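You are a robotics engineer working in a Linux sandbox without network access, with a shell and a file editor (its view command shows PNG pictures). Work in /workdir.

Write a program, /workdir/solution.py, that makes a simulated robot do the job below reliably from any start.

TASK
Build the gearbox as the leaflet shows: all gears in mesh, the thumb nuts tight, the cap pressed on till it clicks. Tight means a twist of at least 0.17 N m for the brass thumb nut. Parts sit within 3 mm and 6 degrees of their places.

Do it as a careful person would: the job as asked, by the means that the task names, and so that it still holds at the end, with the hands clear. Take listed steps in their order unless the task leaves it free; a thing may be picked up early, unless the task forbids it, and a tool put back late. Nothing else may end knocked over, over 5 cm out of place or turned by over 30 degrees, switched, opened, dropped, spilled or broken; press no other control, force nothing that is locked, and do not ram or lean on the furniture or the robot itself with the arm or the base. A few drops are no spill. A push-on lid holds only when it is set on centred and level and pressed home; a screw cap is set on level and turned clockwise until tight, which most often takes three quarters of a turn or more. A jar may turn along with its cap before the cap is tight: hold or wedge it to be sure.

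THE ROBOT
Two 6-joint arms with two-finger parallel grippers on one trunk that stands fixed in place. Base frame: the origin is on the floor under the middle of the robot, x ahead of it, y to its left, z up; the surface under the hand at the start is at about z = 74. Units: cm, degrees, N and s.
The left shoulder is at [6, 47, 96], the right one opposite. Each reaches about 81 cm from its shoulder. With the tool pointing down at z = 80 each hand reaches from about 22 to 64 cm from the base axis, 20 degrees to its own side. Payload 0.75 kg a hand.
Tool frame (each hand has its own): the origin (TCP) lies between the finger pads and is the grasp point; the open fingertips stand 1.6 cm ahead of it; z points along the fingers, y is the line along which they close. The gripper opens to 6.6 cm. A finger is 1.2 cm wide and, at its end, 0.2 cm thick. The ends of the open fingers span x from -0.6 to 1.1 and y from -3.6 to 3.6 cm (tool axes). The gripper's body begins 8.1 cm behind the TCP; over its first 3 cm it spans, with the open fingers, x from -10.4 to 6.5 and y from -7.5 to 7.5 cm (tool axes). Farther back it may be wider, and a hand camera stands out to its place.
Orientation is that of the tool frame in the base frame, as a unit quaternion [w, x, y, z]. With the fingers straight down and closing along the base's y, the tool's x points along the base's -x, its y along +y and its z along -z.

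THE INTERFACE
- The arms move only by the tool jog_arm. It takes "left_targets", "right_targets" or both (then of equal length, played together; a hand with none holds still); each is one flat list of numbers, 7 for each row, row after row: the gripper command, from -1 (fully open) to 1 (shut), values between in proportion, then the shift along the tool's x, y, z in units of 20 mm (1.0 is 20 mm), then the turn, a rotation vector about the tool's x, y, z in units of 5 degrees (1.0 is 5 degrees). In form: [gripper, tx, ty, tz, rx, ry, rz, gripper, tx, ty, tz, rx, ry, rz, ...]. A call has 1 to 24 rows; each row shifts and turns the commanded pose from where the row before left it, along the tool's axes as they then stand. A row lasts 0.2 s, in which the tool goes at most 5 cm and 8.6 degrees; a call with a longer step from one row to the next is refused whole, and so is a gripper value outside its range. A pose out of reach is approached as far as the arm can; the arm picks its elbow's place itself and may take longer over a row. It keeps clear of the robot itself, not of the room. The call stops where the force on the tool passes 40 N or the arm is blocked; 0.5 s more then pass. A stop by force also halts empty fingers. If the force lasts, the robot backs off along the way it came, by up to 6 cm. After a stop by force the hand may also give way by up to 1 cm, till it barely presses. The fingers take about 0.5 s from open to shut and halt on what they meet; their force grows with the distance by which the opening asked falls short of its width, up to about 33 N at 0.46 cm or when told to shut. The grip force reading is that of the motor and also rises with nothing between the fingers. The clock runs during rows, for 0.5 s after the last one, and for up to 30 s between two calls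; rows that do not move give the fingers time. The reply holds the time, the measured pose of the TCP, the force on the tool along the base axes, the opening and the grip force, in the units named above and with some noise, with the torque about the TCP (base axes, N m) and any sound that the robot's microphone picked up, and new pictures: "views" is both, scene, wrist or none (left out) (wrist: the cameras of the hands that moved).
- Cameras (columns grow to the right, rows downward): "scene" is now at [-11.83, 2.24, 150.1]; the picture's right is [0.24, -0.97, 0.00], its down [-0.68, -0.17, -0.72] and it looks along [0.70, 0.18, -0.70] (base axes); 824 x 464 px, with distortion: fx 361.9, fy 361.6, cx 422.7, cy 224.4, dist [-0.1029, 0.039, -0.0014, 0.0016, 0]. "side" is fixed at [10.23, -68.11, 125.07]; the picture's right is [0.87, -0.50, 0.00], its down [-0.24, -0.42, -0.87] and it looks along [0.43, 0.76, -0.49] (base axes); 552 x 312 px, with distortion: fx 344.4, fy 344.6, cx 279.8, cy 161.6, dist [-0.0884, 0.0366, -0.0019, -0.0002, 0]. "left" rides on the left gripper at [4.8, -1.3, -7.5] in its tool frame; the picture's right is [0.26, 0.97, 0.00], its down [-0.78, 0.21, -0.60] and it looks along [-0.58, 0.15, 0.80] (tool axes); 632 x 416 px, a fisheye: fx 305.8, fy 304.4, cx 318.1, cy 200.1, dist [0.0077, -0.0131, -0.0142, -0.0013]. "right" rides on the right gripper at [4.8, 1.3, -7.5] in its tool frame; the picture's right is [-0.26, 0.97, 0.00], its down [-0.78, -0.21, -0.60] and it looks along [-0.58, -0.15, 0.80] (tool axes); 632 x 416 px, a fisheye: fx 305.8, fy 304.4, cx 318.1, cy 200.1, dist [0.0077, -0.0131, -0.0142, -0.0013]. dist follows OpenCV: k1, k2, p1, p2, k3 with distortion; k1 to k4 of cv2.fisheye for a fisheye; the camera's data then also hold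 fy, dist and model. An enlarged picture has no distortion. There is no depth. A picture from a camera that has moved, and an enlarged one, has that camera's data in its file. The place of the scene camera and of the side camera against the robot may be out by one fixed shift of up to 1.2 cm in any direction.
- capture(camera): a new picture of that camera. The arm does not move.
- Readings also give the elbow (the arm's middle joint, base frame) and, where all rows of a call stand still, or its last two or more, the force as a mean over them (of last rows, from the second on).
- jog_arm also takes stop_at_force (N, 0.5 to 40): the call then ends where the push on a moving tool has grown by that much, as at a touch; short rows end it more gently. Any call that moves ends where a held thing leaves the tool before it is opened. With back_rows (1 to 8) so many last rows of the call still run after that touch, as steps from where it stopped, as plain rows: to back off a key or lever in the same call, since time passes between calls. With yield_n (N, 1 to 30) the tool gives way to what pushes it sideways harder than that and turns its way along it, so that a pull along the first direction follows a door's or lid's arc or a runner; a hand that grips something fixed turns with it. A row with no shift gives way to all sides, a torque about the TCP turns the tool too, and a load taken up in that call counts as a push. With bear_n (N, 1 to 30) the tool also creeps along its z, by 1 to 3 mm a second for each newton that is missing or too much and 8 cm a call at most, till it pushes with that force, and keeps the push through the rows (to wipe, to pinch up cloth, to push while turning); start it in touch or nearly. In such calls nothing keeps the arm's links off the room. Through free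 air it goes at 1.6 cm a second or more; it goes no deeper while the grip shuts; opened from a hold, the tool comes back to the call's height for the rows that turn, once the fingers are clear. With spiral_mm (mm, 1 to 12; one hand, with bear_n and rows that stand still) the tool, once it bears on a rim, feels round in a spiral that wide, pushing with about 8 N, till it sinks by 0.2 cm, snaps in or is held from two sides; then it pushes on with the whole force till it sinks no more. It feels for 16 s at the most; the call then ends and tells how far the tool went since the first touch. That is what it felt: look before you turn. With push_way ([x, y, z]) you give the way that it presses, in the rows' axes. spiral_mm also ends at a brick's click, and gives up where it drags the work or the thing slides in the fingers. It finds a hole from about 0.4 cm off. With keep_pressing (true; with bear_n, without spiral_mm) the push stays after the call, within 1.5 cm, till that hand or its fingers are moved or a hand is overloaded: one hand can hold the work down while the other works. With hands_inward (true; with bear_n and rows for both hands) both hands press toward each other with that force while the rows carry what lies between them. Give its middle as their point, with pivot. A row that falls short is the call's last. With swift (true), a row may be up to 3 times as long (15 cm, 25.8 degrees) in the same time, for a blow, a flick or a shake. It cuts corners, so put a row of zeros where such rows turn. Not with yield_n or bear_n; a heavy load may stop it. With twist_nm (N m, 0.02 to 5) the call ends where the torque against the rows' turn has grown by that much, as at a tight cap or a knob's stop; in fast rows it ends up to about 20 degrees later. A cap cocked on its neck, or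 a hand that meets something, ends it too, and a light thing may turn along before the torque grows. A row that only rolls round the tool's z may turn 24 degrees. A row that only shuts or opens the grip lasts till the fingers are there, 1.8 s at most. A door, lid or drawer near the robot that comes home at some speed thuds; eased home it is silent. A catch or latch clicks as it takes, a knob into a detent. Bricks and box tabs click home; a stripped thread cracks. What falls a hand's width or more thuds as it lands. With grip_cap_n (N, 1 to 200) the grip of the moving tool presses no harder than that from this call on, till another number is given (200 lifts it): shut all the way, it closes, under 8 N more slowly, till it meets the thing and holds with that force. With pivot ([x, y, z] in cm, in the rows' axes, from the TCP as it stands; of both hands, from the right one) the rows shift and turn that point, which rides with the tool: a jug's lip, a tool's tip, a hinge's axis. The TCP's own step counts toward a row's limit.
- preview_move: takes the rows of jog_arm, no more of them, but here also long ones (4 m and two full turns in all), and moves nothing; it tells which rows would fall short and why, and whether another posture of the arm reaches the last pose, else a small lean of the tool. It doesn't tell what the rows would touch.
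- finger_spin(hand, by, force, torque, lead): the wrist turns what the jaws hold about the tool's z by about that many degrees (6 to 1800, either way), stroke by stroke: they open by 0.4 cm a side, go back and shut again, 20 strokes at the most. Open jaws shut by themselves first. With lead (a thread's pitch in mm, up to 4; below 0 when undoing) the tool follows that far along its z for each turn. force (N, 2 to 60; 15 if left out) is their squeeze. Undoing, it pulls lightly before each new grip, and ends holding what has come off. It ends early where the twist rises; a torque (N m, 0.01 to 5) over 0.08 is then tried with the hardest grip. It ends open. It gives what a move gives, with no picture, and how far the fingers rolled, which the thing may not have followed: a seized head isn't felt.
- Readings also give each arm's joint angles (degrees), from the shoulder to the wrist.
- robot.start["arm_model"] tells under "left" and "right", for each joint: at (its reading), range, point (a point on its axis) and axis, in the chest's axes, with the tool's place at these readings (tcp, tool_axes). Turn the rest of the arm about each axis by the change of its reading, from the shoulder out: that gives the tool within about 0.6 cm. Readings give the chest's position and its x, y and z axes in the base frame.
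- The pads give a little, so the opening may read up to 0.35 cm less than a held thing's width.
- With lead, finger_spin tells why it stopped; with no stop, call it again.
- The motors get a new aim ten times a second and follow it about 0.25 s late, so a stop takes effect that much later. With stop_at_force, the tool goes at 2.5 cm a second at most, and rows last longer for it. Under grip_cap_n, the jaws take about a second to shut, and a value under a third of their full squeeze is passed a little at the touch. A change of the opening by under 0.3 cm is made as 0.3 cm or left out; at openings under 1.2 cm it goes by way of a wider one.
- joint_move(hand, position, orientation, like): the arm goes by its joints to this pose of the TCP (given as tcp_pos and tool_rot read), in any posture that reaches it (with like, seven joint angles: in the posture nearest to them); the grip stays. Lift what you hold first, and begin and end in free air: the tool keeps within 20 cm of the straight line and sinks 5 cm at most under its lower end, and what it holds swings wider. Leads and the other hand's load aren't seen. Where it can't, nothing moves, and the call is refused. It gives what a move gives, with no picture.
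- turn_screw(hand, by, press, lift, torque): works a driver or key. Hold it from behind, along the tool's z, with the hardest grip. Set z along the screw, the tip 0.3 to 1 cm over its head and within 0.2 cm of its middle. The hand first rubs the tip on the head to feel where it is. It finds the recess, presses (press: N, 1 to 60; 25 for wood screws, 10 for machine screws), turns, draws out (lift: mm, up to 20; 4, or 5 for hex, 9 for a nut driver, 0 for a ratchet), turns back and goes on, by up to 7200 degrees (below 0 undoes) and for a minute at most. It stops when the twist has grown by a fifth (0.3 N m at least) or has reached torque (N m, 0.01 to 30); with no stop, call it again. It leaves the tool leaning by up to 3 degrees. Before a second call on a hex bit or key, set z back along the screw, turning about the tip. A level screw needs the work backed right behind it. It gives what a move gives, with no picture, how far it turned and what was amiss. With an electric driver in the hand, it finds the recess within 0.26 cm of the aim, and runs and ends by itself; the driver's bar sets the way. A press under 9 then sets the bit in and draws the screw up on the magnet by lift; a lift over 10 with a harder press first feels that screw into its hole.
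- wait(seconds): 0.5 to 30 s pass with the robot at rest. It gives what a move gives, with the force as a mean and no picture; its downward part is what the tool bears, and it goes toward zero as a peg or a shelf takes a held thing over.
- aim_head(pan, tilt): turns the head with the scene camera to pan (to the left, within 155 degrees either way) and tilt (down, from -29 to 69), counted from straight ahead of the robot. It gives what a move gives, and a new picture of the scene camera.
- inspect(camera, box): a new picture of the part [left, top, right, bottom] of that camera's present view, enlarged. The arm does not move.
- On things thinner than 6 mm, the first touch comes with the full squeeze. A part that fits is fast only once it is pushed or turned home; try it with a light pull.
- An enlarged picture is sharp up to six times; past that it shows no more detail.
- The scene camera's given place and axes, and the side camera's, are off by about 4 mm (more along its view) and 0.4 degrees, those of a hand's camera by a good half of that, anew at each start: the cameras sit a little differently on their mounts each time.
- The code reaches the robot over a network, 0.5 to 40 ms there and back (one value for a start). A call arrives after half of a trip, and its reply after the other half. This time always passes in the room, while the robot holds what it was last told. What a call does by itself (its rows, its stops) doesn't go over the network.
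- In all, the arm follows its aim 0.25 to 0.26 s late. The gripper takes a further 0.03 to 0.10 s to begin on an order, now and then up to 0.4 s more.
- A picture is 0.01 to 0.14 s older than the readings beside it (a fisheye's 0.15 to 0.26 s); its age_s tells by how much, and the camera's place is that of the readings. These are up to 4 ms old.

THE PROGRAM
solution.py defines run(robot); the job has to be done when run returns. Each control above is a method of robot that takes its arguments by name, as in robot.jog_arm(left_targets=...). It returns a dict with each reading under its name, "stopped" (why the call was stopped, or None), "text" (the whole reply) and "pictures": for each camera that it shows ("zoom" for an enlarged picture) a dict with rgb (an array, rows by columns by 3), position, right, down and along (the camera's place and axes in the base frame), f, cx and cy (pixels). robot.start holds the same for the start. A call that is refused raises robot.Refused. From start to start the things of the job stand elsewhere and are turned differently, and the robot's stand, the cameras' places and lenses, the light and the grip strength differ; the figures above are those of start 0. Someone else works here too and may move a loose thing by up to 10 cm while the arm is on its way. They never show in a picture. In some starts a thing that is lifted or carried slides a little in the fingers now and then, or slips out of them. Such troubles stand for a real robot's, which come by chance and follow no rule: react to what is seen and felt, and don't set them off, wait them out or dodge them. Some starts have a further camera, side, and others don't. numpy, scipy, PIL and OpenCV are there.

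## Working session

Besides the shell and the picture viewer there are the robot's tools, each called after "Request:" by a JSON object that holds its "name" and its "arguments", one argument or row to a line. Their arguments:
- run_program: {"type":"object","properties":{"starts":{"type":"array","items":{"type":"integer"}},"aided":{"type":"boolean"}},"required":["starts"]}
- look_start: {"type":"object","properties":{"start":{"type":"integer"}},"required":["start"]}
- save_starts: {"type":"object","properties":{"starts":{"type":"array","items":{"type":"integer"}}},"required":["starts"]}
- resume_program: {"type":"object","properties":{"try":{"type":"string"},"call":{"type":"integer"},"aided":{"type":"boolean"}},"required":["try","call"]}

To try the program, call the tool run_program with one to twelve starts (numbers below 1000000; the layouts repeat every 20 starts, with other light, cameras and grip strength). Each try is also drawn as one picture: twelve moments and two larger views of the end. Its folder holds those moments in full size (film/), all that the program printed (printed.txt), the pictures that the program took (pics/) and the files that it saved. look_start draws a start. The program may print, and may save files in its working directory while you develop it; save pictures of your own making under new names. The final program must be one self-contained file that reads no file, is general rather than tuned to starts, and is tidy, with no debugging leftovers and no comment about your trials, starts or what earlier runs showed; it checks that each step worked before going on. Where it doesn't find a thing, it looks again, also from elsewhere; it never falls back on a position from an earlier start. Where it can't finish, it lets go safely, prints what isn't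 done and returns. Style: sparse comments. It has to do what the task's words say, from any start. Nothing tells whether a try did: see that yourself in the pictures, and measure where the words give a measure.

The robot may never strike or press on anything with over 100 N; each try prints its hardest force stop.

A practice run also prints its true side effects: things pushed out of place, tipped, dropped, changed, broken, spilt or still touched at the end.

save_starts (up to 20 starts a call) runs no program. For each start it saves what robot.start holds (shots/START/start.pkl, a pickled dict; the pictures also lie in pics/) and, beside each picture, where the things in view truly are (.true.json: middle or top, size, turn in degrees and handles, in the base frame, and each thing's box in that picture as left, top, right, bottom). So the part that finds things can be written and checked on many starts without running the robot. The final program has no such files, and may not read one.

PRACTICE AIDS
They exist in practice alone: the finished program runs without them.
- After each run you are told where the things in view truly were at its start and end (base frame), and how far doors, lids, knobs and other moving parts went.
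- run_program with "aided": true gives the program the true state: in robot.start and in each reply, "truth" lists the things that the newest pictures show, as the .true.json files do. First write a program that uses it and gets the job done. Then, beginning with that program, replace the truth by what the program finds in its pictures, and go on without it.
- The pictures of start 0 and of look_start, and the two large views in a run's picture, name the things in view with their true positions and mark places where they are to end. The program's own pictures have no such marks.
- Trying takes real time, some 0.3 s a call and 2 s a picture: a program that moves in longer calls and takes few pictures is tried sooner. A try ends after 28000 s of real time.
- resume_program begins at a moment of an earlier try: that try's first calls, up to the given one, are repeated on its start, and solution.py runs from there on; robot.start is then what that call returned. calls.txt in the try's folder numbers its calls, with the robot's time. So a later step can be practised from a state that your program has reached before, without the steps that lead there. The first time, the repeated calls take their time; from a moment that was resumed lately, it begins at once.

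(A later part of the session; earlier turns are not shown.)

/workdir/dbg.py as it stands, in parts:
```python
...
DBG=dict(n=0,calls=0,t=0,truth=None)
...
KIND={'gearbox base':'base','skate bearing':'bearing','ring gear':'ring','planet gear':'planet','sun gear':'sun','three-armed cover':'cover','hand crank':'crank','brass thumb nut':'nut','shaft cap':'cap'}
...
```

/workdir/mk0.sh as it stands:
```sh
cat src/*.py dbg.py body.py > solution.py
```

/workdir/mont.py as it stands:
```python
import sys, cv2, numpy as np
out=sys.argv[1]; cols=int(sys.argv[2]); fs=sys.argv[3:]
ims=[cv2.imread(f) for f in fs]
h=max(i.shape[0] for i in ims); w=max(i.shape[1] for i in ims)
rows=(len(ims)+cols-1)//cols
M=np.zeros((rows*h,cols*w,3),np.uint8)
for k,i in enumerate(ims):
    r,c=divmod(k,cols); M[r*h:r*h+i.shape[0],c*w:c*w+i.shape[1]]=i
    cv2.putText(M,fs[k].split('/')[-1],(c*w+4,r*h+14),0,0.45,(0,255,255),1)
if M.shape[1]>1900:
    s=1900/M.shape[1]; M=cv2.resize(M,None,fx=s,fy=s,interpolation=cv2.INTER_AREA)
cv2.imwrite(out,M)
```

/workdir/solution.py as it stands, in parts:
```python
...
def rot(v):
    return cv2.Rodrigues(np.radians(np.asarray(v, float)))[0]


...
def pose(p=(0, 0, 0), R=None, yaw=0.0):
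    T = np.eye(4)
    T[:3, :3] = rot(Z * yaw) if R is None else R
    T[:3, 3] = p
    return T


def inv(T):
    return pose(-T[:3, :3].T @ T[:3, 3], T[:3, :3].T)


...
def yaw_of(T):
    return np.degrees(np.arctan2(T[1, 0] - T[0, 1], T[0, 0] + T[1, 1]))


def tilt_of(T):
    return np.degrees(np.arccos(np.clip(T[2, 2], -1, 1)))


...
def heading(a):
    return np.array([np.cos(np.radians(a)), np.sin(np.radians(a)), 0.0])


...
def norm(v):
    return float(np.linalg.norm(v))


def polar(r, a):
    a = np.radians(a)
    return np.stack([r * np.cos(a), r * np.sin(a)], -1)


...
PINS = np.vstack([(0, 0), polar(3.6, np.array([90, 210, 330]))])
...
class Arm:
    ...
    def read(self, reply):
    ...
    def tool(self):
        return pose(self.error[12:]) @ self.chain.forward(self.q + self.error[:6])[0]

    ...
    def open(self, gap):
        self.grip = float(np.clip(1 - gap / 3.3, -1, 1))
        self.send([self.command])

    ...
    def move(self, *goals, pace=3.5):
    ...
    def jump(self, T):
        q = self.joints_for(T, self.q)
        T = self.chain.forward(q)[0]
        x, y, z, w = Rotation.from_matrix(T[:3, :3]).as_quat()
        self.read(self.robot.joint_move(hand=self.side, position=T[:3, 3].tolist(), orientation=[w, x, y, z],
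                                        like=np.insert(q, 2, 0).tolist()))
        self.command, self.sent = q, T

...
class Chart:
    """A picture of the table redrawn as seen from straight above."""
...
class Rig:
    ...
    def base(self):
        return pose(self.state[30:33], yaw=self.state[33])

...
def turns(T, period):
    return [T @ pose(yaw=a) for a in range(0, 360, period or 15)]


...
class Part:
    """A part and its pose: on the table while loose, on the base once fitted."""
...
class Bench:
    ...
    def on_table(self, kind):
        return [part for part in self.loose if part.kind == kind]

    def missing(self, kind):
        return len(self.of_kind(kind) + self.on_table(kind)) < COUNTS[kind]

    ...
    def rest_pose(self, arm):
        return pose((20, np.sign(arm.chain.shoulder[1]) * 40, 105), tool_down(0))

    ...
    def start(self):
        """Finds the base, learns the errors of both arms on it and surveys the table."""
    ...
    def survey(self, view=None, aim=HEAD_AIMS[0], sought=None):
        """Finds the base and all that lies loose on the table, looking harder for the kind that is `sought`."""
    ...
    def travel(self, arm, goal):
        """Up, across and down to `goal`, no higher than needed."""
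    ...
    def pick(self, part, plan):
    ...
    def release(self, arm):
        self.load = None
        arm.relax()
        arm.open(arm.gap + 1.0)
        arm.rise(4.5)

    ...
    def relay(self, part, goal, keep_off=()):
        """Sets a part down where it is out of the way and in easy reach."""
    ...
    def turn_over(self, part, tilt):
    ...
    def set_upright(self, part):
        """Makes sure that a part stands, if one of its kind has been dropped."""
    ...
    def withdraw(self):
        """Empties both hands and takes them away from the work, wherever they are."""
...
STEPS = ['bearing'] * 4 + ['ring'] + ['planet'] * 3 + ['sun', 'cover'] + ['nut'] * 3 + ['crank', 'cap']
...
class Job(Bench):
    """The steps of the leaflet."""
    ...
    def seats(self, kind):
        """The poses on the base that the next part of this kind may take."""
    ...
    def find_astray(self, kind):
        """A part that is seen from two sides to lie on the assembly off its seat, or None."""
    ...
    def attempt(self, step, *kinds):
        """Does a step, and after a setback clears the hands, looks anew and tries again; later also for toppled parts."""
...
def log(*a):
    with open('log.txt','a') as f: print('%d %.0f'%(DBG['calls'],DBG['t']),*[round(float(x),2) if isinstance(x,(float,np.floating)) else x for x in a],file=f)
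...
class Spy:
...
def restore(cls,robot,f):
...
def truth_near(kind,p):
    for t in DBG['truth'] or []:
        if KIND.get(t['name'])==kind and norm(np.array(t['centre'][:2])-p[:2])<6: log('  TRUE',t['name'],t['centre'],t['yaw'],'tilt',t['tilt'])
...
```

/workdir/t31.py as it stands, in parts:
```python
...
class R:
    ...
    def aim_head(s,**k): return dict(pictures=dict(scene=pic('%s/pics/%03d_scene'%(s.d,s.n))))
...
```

Request:
{"name": "resume_program", "arguments": {
  "try": "061_start233",
  "call": 442,
  "aided": true
}}

```text
start 233: the program ran to its end; ended at 724 s after 254 calls; force stops 0; side effects: none; picture: runs/068_start233/film.png
truly, at the start (base frame, cm): gearbox base middle [53.1, 8.0, 76.9], turned -81.0 degrees; skate bearing middle [29.3, -3.8, 75.5], turned -90.0 degrees; skate bearing middle [29.3, -9.2, 75.5], turned -90.0 degrees; skate bearing middle [29.2, -14.6, 75.5], turned -90.0 degrees; skate bearing middle [29.2, -20.0, 75.5], turned -90.0 degrees; ring gear middle [52.8, 25.9, 74.6], turned -89.0 degrees; planet gear middle [31.8, 31.2, 75.1], turned -86.0 degrees; planet gear middle [54.9, 37.2, 75.1], turned -22.0 degrees; planet gear middle [32.5, 23.3, 75.1], turned 107.0 degrees; sun gear middle [42.2, 28.9, 77.6], turned -82.0 degrees; three-armed cover middle [55.0, -12.1, 75.1], turned 10.0 degrees; hand crank middle [33.5, 13.7, 75.7], turned -73.0 degrees; brass thumb nut middle [36.5, -1.6, 74.8], turned -99.0 degrees; brass thumb nut middle [44.4, -20.5, 74.8], turned -172.0 degrees; brass thumb nut middle [37.3, -7.9, 74.8], turned 51.0 degrees; shaft cap middle [39.4, 12.0, 74.7], turned -112.0 degrees
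truly, at the end (base frame, cm): gearbox base middle [39.8, -0.4, 76.9], turned -80.0 degrees; skate bearing middle [38.7, -5.1, 75.7], turned -141.0 degrees; skate bearing middle [37.7, 1.0, 75.7], turned -95.0 degrees; skate bearing middle [43.5, -1.1, 75.7], turned -95.0 degrees; skate bearing middle [40.0, -1.7, 75.7], turned -16.0 degrees; ring gear middle [52.8, 25.9, 74.6], turned -89.0 degrees; planet gear middle [31.8, 31.2, 75.1], turned -86.0 degrees; planet gear middle [54.9, 37.2, 75.1], turned -22.0 degrees; planet gear middle [32.5, 23.3, 75.1], turned 107.0 degrees; sun gear middle [42.2, 28.9, 77.6], turned -82.0 degrees; three-armed cover middle [55.0, -12.1, 75.1], turned 10.0 degrees; hand crank middle [33.5, 13.7, 75.7], turned -73.0 degrees; brass thumb nut middle [41.8, -13.2, 74.8], turned -117.0 degrees; brass thumb nut middle [44.4, -20.5, 74.8], turned -172.0 degrees; brass thumb nut middle [36.7, -17.3, 74.8], turned 52.0 degrees; shaft cap middle [40.1, 17.6, 74.7], turned -126.0 degrees
a bearing lies astray on the gearbox
```

```bash
cd /workdir; grep -v "   line\|   lower\|travel\|TRUE.* 75.7\]\|find_base\|survey" runs/068_start233/log.txt | cut -c1-330 | head -90
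```

```text
1 0   TEXT ['taken']
2 0   TEXT ['taken']
26 483 calibrated left 4 0.84 [ 1.48  0.12  0.01 -6.57  0.23  0.85  0.16  0.07 -0.25 -0.04  0.15 -0.23 -0.08 -0.05 -0.01] [ 40.24  -0.94  74.24 -79.92]
42 503 calibrated right 4 0.83 [-0.11  0.04 -0.3   1.23 -0.94 -3.89 -0.1  -0.01 -0.17 -0.01  0.02  0.05  0.01  0.23  0.06] [ 40.23  -1.14  74.09 -79.86]
53 520  base 0.7 [ 0.   -0.04  0.1 ]
53 520  measure bearing 0.18 [-0.02 -0.01  0.53  0.1  -0.21  0.  ]
53 520   TRUE skate bearing [40.3, -0.8, 76.3] -139.0 tilt 58 [74.9, 77.6]
53 520  place bearing [0.   0.   1.33] 0.0
82 544   seek bearing [34.   13.75] 0.42 0.35 [33.02 11.26 74.75] 36.43
89 550   seek bearing [33.75 14.  ] 0.41 0.32 [31.79 14.13 74.79] 37.09
89 550   seek bearing [54.   37.25] 0.03 0.45 [56.32 38.72 74.09] 2.08
96 556   seek bearing [34.25 13.75] 0.41 0.3 [32.14 14.   74.78] 36.51
96 556   seek bearing [33.25 22.25] 0.05 0.43 [33.84 24.33 74.33] 10.86
96 556   seek bearing [54.25 37.25] 0.03 0.44 [56.7  38.82 74.09] 2.03
99 566  base 0.7 [-0.02  0.02 -0.06]
99 566  suspects [(np.float64(0.66), [40.4, -0.5, 76.2], 59), (np.float64(0.43), [42.8, -5.9, 76.2], 62), (np.float64(0.53), [43.1, -4.4, 76.4], 90), (np.float64(0.6), [43.8, 3.2, 76.4], 90), (np.float64(0.56), [40.4, 5.0, 76.1], 61), (np.float64(0.31), [35.1, -1.0, 76.4], 91), (np.float64(0.26), [36.7, -3.0, 76.3], 93)]
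99 566   TRUE skate bearing [40.3, -0.8, 76.3] -139.0 tilt 58
101 570  astray bearing 0.6 [40.55 -0.26 76.4 ] 58.16
103 571  astray bearing 0.27 [43.47  3.29 76.23] 89.97
105 572  astray bearing 0.39 [40.74  5.54 75.98] 61.01
107 573  astray bearing 0.49 [43.58 -4.14 76.12] 90.11
110 577  base 0.7 [ 0.   -0.01 -0.09]
110 577  suspects [(np.float64(0.65), [40.4, -0.6, 76.3], 58), (np.float64(0.58), [42.7, -4.4, 76.4], 90), (np.float64(0.65), [46.4, -2.8, 76.2], 55), (np.float64(0.65), [45.2, 3.6, 76.3], 54), (np.float64(0.61), [40.5, -0.3, 75.8], 57), (np.float64(0.44), [35.9, 0.6, 77.7], 64), (np.float64(0.3), [35.8, -2.4, 77.9], 91)]
112 582  astray bearing 0.61 [40.55 -0.29 76.46] 57.98
114 582  astray bearing 0.16 [44.11 -3.76 75.92] 96.49
114 582   TRUE skate bearing [40.3, -0.8, 76.3] -139.0 tilt 58
114 582 TURN bearing 57.98 cost 9.51 left yaw 247.48 lean 25 to 35.0 [45.47 13.77 75.61] [27.62 56.68 80.36] [40.04 62.79 64.09]
118 593  fallen bearing {np.float64(57.98247213095757): 0.64} [40.4  -0.52 76.16] 59.86
118 593   TRUE skate bearing [40.3, -0.8, 76.3] -139.0 tilt 58
131 602  dip [ 1.4  -1.37  3.65]
132 604  gap 2.06 [ 1.99 -0.7   0.87]
151 625 plan bearing 1.78
151 625 PICK bearing [44.33 12.66 75.29] cost 1.78 left lean 20.0 stretch 44.28 53.73
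154 634  spot bearing 0.85 [ 0.91  0.16 -1.45  0.03  0.1  -0.  ]
162 641  dip [ 1.41 -1.08  1.63]
163 642  gap 2.07 [2.62 0.77 1.63]
167 646  hand bearing 0.86 2.07 [-0.06  0.03 -0.06  0.53 -0.64  0.84]
169 647  base 0.68 [ 0.    0.01 -0.03]
172 650  dip [-0.35  0.13 -1.6 ]
179 655  hand bearing 0.84 2.06 [ 0.   -0.   -0.21  0.31  4.56 -0.07]
179 655  threaded bearing [ 0.15 -0.03  0.74]
184 659  base 0.67 [ 0.07 -0.04 -0.14]
184 659  measure bearing 0.57 [0.01 0.   0.85 0.08 0.59 0.  ]
184 659   TRUE skate bearing [40.0, -1.8, 76.5] -15.0 tilt 5 [76.0, 77.0]
184 659  place bearing [0.01 0.   2.18] 0.59
197 670  dip [-0.04 -0.22 -0.07]
199 672  pressed [ 1.69 -3.    7.51]
203 675  base 0.69 [0.01 0.01 0.04]
203 675  measure bearing 0.56 [ 0.01 -0.    0.79  0.17  0.37 -0.  ]
203 675   TRUE skate bearing [40.0, -1.8, 76.5] -15.0 tilt 7 [76.0, 77.0]
203 675  place bearing [0.01 0.   2.12] 0.41
215 686  dip [-1.78 -0.42  0.33]
217 687  pressed [-0.22 -3.18  7.42]
221 690  base 0.69 [0.01 0.01 0.03]
221 690  measure bearing 0.55 [0.01 0.   0.8  0.1  0.36 0.  ]
221 690   TRUE skate bearing [40.0, -1.8, 76.5] -15.0 tilt 7 [76.0, 77.0]
221 690  place bearing [0.   0.   2.13] 0.38
234 702  dip [-1.76 -1.17  0.07]
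245 712  pressed [-1.03 -1.05 -0.79]
249 715  base 0.69 [-0.03  0.02 -0.01]
249 715  measure bearing 0.81 [ 0.01 -0.01 -0.05 -0.26  0.39 -0.  ]
249 715  place bearing [ 0.02 -0.    1.28] 0.47
```

```bash
cd /workdir; cp body.py body_233.py
cat > body.py <<'EOF'
def run(robot):
    robot=Spy(robot); job=restore(Job,robot,'/workdir/runs/043_start180/cp_0608_cover.pkl'); rng=np.random.default_rng(3)
    def drop(kind,xy,z,tilt):
        part=min(job.on_table(kind),key=lambda p:norm(p.place-job.rig.base[:3,3])); job.set_upright(part)
        targets=turns(job.rig.base@pose(np.r_[xy,z]),0)
        plan=job.plan(part,targets); arm=plan.arm
        job.pick(part,plan)
        T=plan.target@inv(arm.held)
        job.travel(arm,pose(3*Z)@T); arm.move(pose(T[:3,3],rot(heading(rng.uniform(0,360))*tilt)@T[:3,:3]))
        job.loose.remove(part); job.release(arm); job.withdraw(); job.survey()
    try:
        for kind,xy,z,tilt in (('nut',polar(4.0,80),4.4,15),('cap',polar(2.9,150),5.2,10),('nut',polar(3.0,275),5.3,10)):
            log('=====',kind)
            try:
                drop(kind,xy,z,tilt); truth_near(kind,job.rig.base[:2,3])
                part=job.missing(kind) and job.find_astray(kind)
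                if part:
                    job.dropped.add(kind); job.loose.append(part)
                    job.relay(part,job.rig.base[:3,3]) if tilt_of(part.T)<12 else job.turn_over(part,tilt_of(part.T))
                    job.survey(); truth_near(kind,part.place)
                log('RESULT missing',job.missing(kind))
            except Setback as e: log('FAILED',e); job.withdraw(); job.survey()
        job.withdraw()
    except Exception:
        import traceback; log('CRASH',traceback.format_exc()); print('CRASH',traceback.format_exc()[-300:])
EOF
sh mk0.sh; python3 -m py_compile solution.py; sed -n '605,610p' runs/043_start180/calls.txt
```

```text
605 614.9 s jog_arm
606 616.2 s jog_arm
607 616.9 s jog_arm
608 616.9 s inspect
609 621.9 s jog_arm
610 622.6 s jog_arm
```

Request:
{"name": "resume_program", "arguments": {
  "try": "043_start180",
  "call": 608,
  "aided": true
}}

```text
refused: try: one of 061_start227, 061_start230, 061_start225, 061_start235, 061_start228, 061_start234, 062_start233, 063_start233, 064_start233, 065_start233, 067_start233, 068_start233
```

```bash
cd /workdir; grep -v "   line\|   lower\|travel\|TRUE.* 75.7\]\|find_base\|survey\|cand " runs/069_start180/log.txt | sed 's/np.float64//g' | cut -c1-300 | head -120
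```

```text
grep: runs/069_start180/log.txt: No such file or directory
```

```bash
cd /workdir; cat runs/061_start227/printed.txt; awk 'NR>380 && NR<720{d=$2-p; printf "%s:%.1f%s ", $1,d,substr($4,1,1)} {p=$2} NR%20==0 && NR>380 && NR<720{print ""}' runs/061_start227/calls.txt
```

```text
nut tightened to 0.25 N m
nut tightened to 0.28 N m
nut tightened to 0.30 N m
the gearbox is built
381:0.7j 382:0.8j 383:0.7j 384:1.0j 385:0.9j 386:1.0j 387:0.9j 388:0.9j 389:1.0j 390:0.9j 391:1.0j 392:0.9j 393:1.0j 394:0.9j 395:1.0j 396:0.9j 397:1.4j 398:0.7j 399:0.1i 400:5.8j 
401:5.0j 402:0.8j 403:0.0i 404:1.3j 405:0.7j 406:0.8j 407:0.7j 408:0.7j 409:0.8j 410:0.7j 411:0.8j 412:1.2j 413:0.9j 414:3.2j 415:0.8j 416:0.0i 417:1.2j 418:0.1i 419:2.2j 420:0.7j 
421:1.0j 422:0.9j 423:1.0j 424:0.9j 425:1.1j 426:0.9j 427:1.0j 428:0.7j 429:1.4j 430:0.7j 431:0.0i 432:4.4j 433:0.8j 434:0.0i 435:1.3j 436:0.8j 437:0.7j 438:0.8j 439:0.7j 440:0.8j 
441:0.7j 442:0.8j 443:1.1j 444:1.0j 445:2.1j 446:0.8j 447:0.0i 448:0.9j 449:0.0i 450:1.8j 451:0.7j 452:0.8j 453:0.7j 454:0.8j 455:0.7j 456:0.8j 457:0.7j 458:1.0j 459:0.9j 460:1.0j 
461:0.9j 462:0.8j 463:0.0i 464:0.9j 465:0.0i 466:1.9j 467:0.7j 468:0.8j 469:0.7j 470:0.8j 471:0.7j 472:0.8j 473:0.9j 474:1.0j 475:0.9j 476:1.0j 477:0.9j 478:1.1j 479:0.9j 480:1.0j 
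481:1.3j 482:0.7j 483:0.1i 484:3.9j 485:0.8j 486:0.0i 487:1.3j 488:0.8j 489:0.7j 490:0.7j 491:0.8j 492:0.7j 493:1.0j 494:0.7j 495:1.7j 496:0.9j 497:2.6j 498:0.8j 499:0.0i 500:0.9j 
501:0.0i 502:2.1j 503:0.8j 504:0.7j 505:0.7j 506:0.8j 507:0.8j 508:0.7j 509:0.7j 510:0.8j 511:0.7j 512:0.9j 513:0.9j 514:1.0j 515:0.9j 516:0.9j 517:1.2j 518:1.4j 519:0.7j 520:0.0i 
521:6.3j 522:3.4j 523:0.7j 524:0.0i 525:1.3j 526:0.8j 527:0.7j 528:0.8j 529:0.7j 530:0.8j 531:0.7j 532:0.8j 533:1.3j 534:1.0j 535:3.4j 536:0.7j 537:0.0i 538:0.9j 539:0.1i 540:2.2j 
541:0.7j 542:0.8j 543:0.7j 544:0.8j 545:0.7j 546:0.8j 547:0.7j 548:1.0j 549:0.9j 550:1.0j 551:0.9j 552:0.9j 553:1.4j 554:0.7j 555:0.1i 556:4.4j 557:0.7j 558:0.1i 559:1.3j 560:0.7j 
561:1.1j 562:1.0j 563:2.4j 564:0.7j 565:0.1i 566:0.9j 567:0.0i 568:2.6j 569:0.7j 570:0.8j 571:0.7j 572:0.8j 573:0.7j 574:0.8j 575:0.9j 576:0.9j 577:1.0j 578:0.9j 579:1.0j 580:1.0j 
581:0.9j 582:0.9j 583:1.4j 584:0.7j 585:0.1i 586:4.0j 587:0.8j 588:0.0i 589:2.3j 590:0.0i 591:3.5j 592:0.8j 593:0.0i 594:1.1j 595:0.8j 596:0.7j 597:0.7j 598:0.8j 599:0.7j 600:0.8j 
601:0.7j 602:1.2j 603:0.9j 604:3.5j 605:0.8j 606:0.0i 607:0.9j 608:0.0i 609:2.5j 610:0.8j 611:0.7j 612:0.8j 613:0.7j 614:1.0j 615:0.9j 616:1.0j 617:0.9j 618:1.0j 619:0.9j 620:0.9j 
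621:1.2j 622:1.4j 623:0.7j 624:0.0i 625:5.9j 626:0.7j 627:0.1i 628:1.0j 629:0.8j 630:0.7j 631:0.8j 632:0.7j 633:0.7j 634:0.8j 635:1.1j 636:1.0j 637:3.3j 638:0.7j 639:0.0i 640:0.9j 
641:0.0i 642:2.7j 643:0.7j 644:0.8j 645:0.7j 646:0.8j 647:1.0j 648:0.9j 649:0.9j 650:1.0j 651:0.9j 652:1.0j 653:0.9j 654:1.4j 655:0.9j 656:0.1i 657:9.4j 658:0.8j 659:0.0i 660:2.8j 
661:0.7j 662:0.7j 663:0.8j 664:0.7j 665:0.8j 666:0.7j 667:0.8j 668:1.1j 669:1.0j 670:2.7j 671:4.2j 672:1.8j 673:0.7j 674:0.8j 675:0.7j 676:0.8j 677:0.7j 678:0.7j 679:0.8j 680:0.8j 
681:0.7j 682:1.0j 683:0.9j 684:0.9j 685:1.1j 686:2.5j 687:1.8j 688:0.7j 689:3.8j 690:2.7j 691:2.9j 692:2.6j 693:3.0j 694:2.5j 695:4.0j 696:2.5j 697:3.8j 698:2.6j 699:3.5j 700:2.6j 
701:3.9j 702:2.6j 703:2.9j 704:2.5j 705:3.8j 706:2.5j 707:3.2j 708:2.5j 709:3.4j 710:2.6j 711:4.0j 712:2.5j 713:3.0j 714:6.1j 715:3.1j 716:6.5j 717:3.9j 718:2.9j 719:1.3j 
```

Request:
{"name": "save_starts", "arguments": {
  "starts": [227]
}}

```text
shots/227: start.pkl, pics/000_scene.true.json, pics/000_right.true.json, pics/000_left.true.json, pics/000_side.true.json
```

```bash
cd /workdir; cat > head.py <<'EOF'
def true_pose(t):
    k=KIND[t['name']]; p=np.r_[t['centre'][:2],t['foot_top_z'][0]]
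    if k=='base': p=p+1.4*heading(t['yaw'])
    if k=='crank': p=p-2.25*heading(t['yaw'])
    if k=='cover': return k,pose(p-1.3*heading(t['yaw']-90),yaw=t['yaw']-90)
    return k,pose(p,yaw=t['yaw'])
def midway(robot,number,steps):
    """A job for a resumed try in which `steps` steps are done."""
    st0=pickle.load(open('/workdir/shots/%d/start.pkl'%number,'rb'))
    robot=Spy(robot); st=dict(robot.start); st['arm_model']=st0['arm_model']; st['chest position']=st0['chest position']
    st['pictures']={s:robot.capture(camera=s)['pictures'][s] for s in ('left','right')}; robot.start=st
    job=Job(robot)
    for arm in job.arms:
        if arm.tool[2,3]<92: arm.move(pose(8*Z)@arm.tool)
        arm.jump(job.rest_pose(arm))
    robot.aim_head(pan=0,tilt=55)
    truth=[true_pose(t) for t in DBG['truth'] if t['name'] in KIND]; base=[T for k,T in truth if k=='base'][0]
    for kind in STEPS[:steps]:
        seat=job.seats(kind)[0] if kind!='bearing' else pose(np.r_[PINS[len(job.fitted)],1.33])
        near=[inv(base)@T for k,T in truth if k==kind and norm((inv(base)@T)[:2,3]-seat[:2,3])<2]
        job.fitted.append(Part(kind,pose(seat[:3,3],yaw=yaw_of(near[0])) if near and kind!='cover' else seat))
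    find=Chart.find
    Chart.find=lambda s,kind,*a,**k:[base] if kind=='base' else find(s,kind,*a,**k)
    job.attempt(job.start); job.station=job.rig.base[:3,3]
    return job
EOF
python3 - <<'EOF'
s=open('/workdir/body.py').read()
s=s.replace("robot=Spy(robot); job=restore(Job,robot,'/workdir/runs/043_start180/cp_0608_cover.pkl');","job=midway(robot,227,10);")
open('/workdir/body.py','w').write(s)
EOF
echo 'cat src/*.py dbg.py head.py body.py > solution.py' > mk0.sh; sh mk0.sh; python3 -m py_compile solution.py
```

```text
(no output)
```

Request:
{"name": "resume_program", "arguments": {
  "try": "061_start227",
  "call": 624,
  "aided": true
}}

```text
start 227: the program ran to its end; ended at 1049 s after 282 calls; force stops 0; side effects: none; picture: runs/070_start227/film.png
truly, at the start (base frame, cm): gearbox base middle [51.4, -8.8, 76.9], turned -94.0 degrees; skate bearing middle [38.7, -25.4, 75.5], turned -110.0 degrees; skate bearing middle [36.8, -30.5, 75.5], turned -110.0 degrees; skate bearing middle [35.0, -35.5, 75.5], turned -110.0 degrees; skate bearing middle [33.1, -40.6, 75.5], turned -110.0 degrees; ring gear middle [52.4, 14.4, 74.6], turned 69.0 degrees; planet gear middle [31.2, 12.1, 75.1], turned -68.0 degrees; planet gear middle [37.7, 13.8, 75.1], turned 89.0 degrees; planet gear middle [31.9, -4.3, 75.1], turned -88.0 degrees; sun gear middle [31.9, -15.1, 77.6], turned 45.0 degrees; three-armed cover middle [49.5, -28.1, 75.1], turned 94.0 degrees; hand crank middle [38.3, -5.4, 75.7], turned -87.0 degrees; brass thumb nut middle [57.2, -41.1, 74.8], turned 70.0 degrees; brass thumb nut middle [60.7, -33.2, 74.8], turned -57.0 degrees; brass thumb nut middle [59.9, -25.1, 74.8], turned -31.0 degrees; shaft cap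 middle [30.2, 2.5, 74.7], turned 9.0 degrees
truly, at the end (base frame, cm): gearbox base middle [36.4, -0.1, 76.9], turned -116.0 degrees; skate bearing middle [39.1, -2.9, 75.7], turned -75.0 degrees; skate bearing middle [32.9, -3.4, 75.7], turned -28.0 degrees; skate bearing middle [35.6, 2.2, 75.7], turned -41.0 degrees; skate bearing middle [35.8, -1.4, 75.8], turned 17.0 degrees; ring gear middle [35.9, -1.3, 75.8], turned 74.0 degrees; planet gear middle [35.6, 2.2, 76.5], turned -42.0 degrees; planet gear middle [32.9, -3.4, 76.5], turned 49.0 degrees; planet gear middle [39.1, -2.9, 76.5], turned -100.0 degrees; sun gear middle [35.9, -1.3, 79.0], turned 65.0 degrees; three-armed cover middle [36.9, -0.6, 77.6], turned 124.0 degrees; hand crank middle [30.7, -24.9, 75.7], turned -131.0 degrees; brass thumb nut middle [57.2, -41.1, 74.8], turned 70.0 degrees; brass thumb nut middle [60.7, -33.2, 74.8], turned -57.0 degrees; brass thumb nut middle [33.4, -0.1, 79.6], turned -72.0 degrees; shaft cap middle [38.0, 0.3, 79.4], turned -15.0 degrees
```

```bash
cd /workdir; d=$(ls -d runs/*_start227 | tail -1); echo $d; grep -v "   line\|   lower\|travel\|TRUE.* 75.7\]\|find_base\|survey\|cand " $d/log.txt | sed 's/np.float64//g' | cut -c1-300 | head -120
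```

```text
runs/070_start227
1 0   TEXT ['taken']
2 0   TEXT ['taken']
30 699 calibrated left 4 0.8 [-0.24  0.05  0.09  0.24  0.16 -1.3  -0.1   0.25 -0.07 -0.16  0.11 -0.06 -0.01 -0.01 -0.  ] [  35.81   -1.31   74.04 -116.15]
46 726 calibrated right 4 0.85 [-0.04  0.02 -0.22  0.63 -2.07  2.1   0.13  0.08  0.04 -0.11  0.07  0.3  -0.19  0.15  0.  ] [  36.26   -1.26   74.04 -115.61]
54 731 ===== nut
54 731 PICK nut [ 60.34 -24.95  74.04] cost 0.99 right lean 14.0 stretch 53.89 52.92
57 750  spot nut 0.58 [ 0.12  0.14  0.11 -0.01 -0.   -0.  ]
65 756  dip [-0.63 -1.32  1.85]
66 757  gap 2.29 [-0.78 -0.91 -0.15]
84 775   TRUE brass thumb nut [38.8, -3.6, 78.4] -72.0 tilt 1
87 787  base 0.53 [-0.01  0.06  0.16]
87 787  suspects [((0.41), [36.9, -1.0, 77.0], 16), ((0.75), [33.7, -3.5, 75.4], 13), ((0.72), [39.3, -3.5, 77.7], 1), ((0.45), [40.8, -0.2, 76.9], 104), ((0.52), [36.7, 3.1, 75.5], 21), ((0.36), [34.8, 1.0, 81.6], 155), ((0.68), [33.4, -3.2, 75.5], 3)]
87 787   TRUE brass thumb nut [38.8, -3.6, 78.4] -72.0 tilt 1
89 797  astray nut 0.69 [33.43 -3.26 76.26] 1.91
91 798  astray nut 0.71 [39.19 -3.47 78.59] 0.43
93 799  astray nut 0.69 [33.43 -3.26 76.28] 1.8
95 800  astray nut 0.38 [36.15  2.5  76.62] 7.31
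98 803  base 0.55 [0.02 0.01 0.06]
98 803  suspects [((0.37), [35.6, 0.2, 81.8], 123), ((0.56), [33.1, -2.8, 75.5], 14), ((0.73), [39.2, -3.5, 77.8], 1), ((0.35), [40.2, -1.4, 77.7], 76), ((0.49), [36.2, 3.3, 75.6], 17), ((0.47), [36.1, 2.9, 75.5], 3), ((0.54), [33.2, -3.0, 77.0], 16)]
100 813  astray nut 0.52 [33.28 -3.11 76.26] 1.85
102 814  astray nut 0.73 [39.21 -3.49 78.64] 0.32
104 815  astray nut 0.5 [33.28 -3.11 76.27] 1.88
104 815   TRUE brass thumb nut [38.8, -3.6, 78.4] -72.0 tilt 1
104 815 RELAY nut [ 44. -14.] 2.02
104 815 PICK nut [39.2  -3.49 77.84] cost 1.47 right lean 0.0 stretch 55.07 50.7
107 821  spot nut 0.63 [ 0.03  0.05 -0.07  0.02  0.05  0.  ]
113 826  dip [-0.98 -0.82 -0.82]
114 827  gap 2.26 [-1.15 -0.88 -1.26]
118 832  hand nut 0.65 2.26 [-0.03  0.03  0.01  0.03  0.23  0.05]
123 836  put down nut 0.05
134 844   TRUE brass thumb nut [43.6, -14.2, 74.8] -28.0 tilt 0
134 844 RESULT missing False
134 844 ===== cap
134 844 PICK cap [ 37.97 -18.86  74.16] cost 0.54 right lean 14.0 stretch 37.75 53.25
137 857  spot cap 0.76 [ 0.2   0.03 -0.01  0.03 -0.07  0.  ]
146 864  dip [-0.75 -2.21 -1.43]
147 865  gap 1.89 [-0.91 -1.96 -1.69]
165 882   TRUE shaft cap [38.0, 0.3, 79.4] -15.0 tilt 0
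168 895  base 0.53 [-0.    0.   -0.11]
168 895  suspects [((0.53), [36.4, -1.2, 78.7], 18), ((0.46), [33.3, -3.2, 77.5], 164), ((0.37), [39.1, -2.7, 78.5], 165), ((0.46), [39.7, -2.8, 77.3], 149), ((0.47), [35.9, 2.3, 78.0], 152), ((0.37), [35.8, 2.0, 78.6], 164), ((0.48), [33.4, -3.2, 77.2], 168)]
168 895   TRUE shaft cap [38.0, 0.3, 79.4] -15.0 tilt 0
170 904  astray cap 0.47 [36.3  -1.16 78.88] 18.94
172 904  astray cap 0.37 [33.54 -3.16 76.55] 166.8
174 905  astray cap 0.4 [36.37  2.53 76.75] 153.83
176 906  astray cap 0.5 [33.5  -3.3  77.07] 163.3
179 910  base 0.55 [ 0.02 -0.01  0.11]
179 910  suspects [((0.59), [36.4, -1.0, 78.4], 18), ((0.36), [33.2, -3.2, 77.1], 163), ((0.39), [40.7, -4.7, 79.5], 107), ((0.44), [39.9, -2.6, 76.7], 153), ((0.43), [36.2, 3.1, 76.4], 150), ((0.38), [36.2, 2.9, 76.8], 167), ((0.4), [33.3, -3.1, 77.0], 158)]
181 918  astray cap 0.32 [36.34 -1.07 78.57] 15.76
183 919  astray cap 0.3 [36.35  2.93 76.48] 148.44
185 920  astray cap 0.23 [33.46 -3.23 77.54] 169.16
185 920   TRUE shaft cap [38.0, 0.3, 79.4] -15.0 tilt 0
187 921  astray cap 0.49 [36.3  -1.15 78.96] 18.54
189 922  astray cap 0.4 [40.01 -2.28 76.09] 158.06
191 923  astray cap 0.39 [36.18  3.77 75.36] 149.1
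193 924  astray cap 0.42 [33.31 -2.94 76.48] 165.19
196 927  base 0.54 [-0.04  0.01 -0.04]
196 927  suspects [((0.56), [36.3, -1.1, 78.7], 18), ((0.4), [33.4, -3.2, 77.2], 170), ((0.43), [39.2, -2.9, 78.5], 165), ((0.45), [39.4, -2.9, 78.1], 152), ((0.48), [35.9, 2.1, 78.1], 148), ((0.39), [35.9, 2.0, 78.4], 161), ((0.46), [33.3, -3.2, 77.2], 168)]
198 935  astray cap 0.43 [36.42 -1.   78.37] 18.46
200 936  astray cap 0.26 [33.43 -2.96 76.44] 165.01
200 936   TRUE shaft cap [38.0, 0.3, 79.4] -15.0 tilt 0
202 937  astray cap 0.49 [36.17 -1.23 79.44] 18.47
204 938  astray cap 0.38 [36.12  2.77 76.89] 148.19
206 939  astray cap 0.37 [33.3  -3.04 76.59] 167.44
208 940  astray cap 0.38 [39.83 -2.57 76.84] 153.23
211 943  base 0.54 [ 0.03 -0.02 -0.11]
211 943  suspects [((0.54), [36.4, -1.2, 78.6], 18), ((0.53), [33.3, -3.3, 77.7], 175), ((0.4), [39.1, -2.7, 78.6], 165), ((0.48), [40.2, -2.8, 76.6], 150), ((0.49), [36.3, 2.7, 76.8], 154), ((0.38), [35.8, 2.0, 78.6], 163), ((0.48), [33.4, -3.2, 77.2], 168)]
213 951  astray cap 0.46 [36.29 -1.14 78.95] 18.46
213 951   TRUE shaft cap [38.0, 0.3, 79.4] -15.0 tilt 0
213 951 RESULT missing True
213 951 ===== nut
216 954  fallen nut {0: 0.65, 52: 0.31, 90: 0.31, 180: 0.3} [ 44.07 -14.02  74.29] 0.82
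216 954   TRUE brass thumb nut [43.6, -14.2, 74.8] -28.0 tilt 0
216 954 PICK nut [ 44.07 -14.02  74.29] cost 0.52 right lean 7.0 stretch 48.12 53.26
219 957  spot nut 0.64 [-0.03  0.03 -0.07 -0.03 -0.02 -0.  ]
226 963  dip [-1.34  0.47 -0.25]
227 964  gap 2.26 [-1.13 -0.29 -1.03]
245 982   TRUE brass thumb nut [33.4, -0.1, 79.6] -72.0 tilt 15
248 995  base 0.52 [0.02 0.01 0.03]
248 995  suspects [((0.41), [38.6, -2.7, 77.2], 13), ((0.77), [33.8, -3.3, 75.5], 14), ((0.54), [40.0, -2.8, 75.6], 4), ((0.47), [40.8, -2.6, 75.6], 28), ((0.43), [36.6, 2.9, 77.5], 48), ((0.34), [34.7, 0.7, 77.3], 13), ((0.68), [33.5, -3.2, 75.5], 3)]
248 995   TRUE brass thumb nut [33.4, -0.1, 79.6] -72.0 tilt 15
250 1005  astray nut 0.67 [33.46 -3.26 76.3 ] 2.27
252 1006  astray nut 0.69 [33.46 -3.26 76.3 ] 2.11
254 1007  astray nut 0.55 [39.89 -2.74 76.36] 0.29
256 1008  astray nut 0.3 [40.44 -2.69 76.26] 26.52
259 1012  base 0.54 [-0.02  0.    0.11]
259 1012  suspects [((0.36), [39.2, -1.3, 76.6], 92), ((0.57), [33.2, -3.1, 75.5], 2), ((0.39), [38.1, -3.8, 82.2], 133), ((0.58), [40.2, -2.3, 75.9], 19), ((0.48), [36.3, 3.5, 75.4], 26), ((0.41), [34.1, 0.8, 79.0], 27), ((0.5), [33.2, -3.1, 77.0], 15)]
261 1021  astray nut 0.51 [33.3  -3.1  76.26] 1.84
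263 1022  astray nut 0.49 [33.31 -3.1  76.28] 1.94
265 1023  astray nut 0.64 [39.75 -2.61 76.39] 0.46
265 1023   TRUE brass thumb nut [33.4, -0.1, 79.6] -72.0 tilt 15
265 1023 RELAY nut [ 46. -11.] 15.3
265 1023 PICK nut [39.74 -2.6  75.59] cost 14.68 right lean 25.0 stretch 54.36 45.59
268 1029  spot nut 0.34 [-0.34  0.15  0.23  0.02  0.06  0.  ]
268 1029 FAILED the nut is not where it was
```

```bash
cd /workdir/runs/070_start227/s; python3 /workdir/mont.py /workdir/v/a1.png 3 0087_base.jpg 0168_base.jpg 0179_base.jpg 0248_base.jpg 0259_base.jpg 0265_astray.jpg
```

```text
(no output)
```

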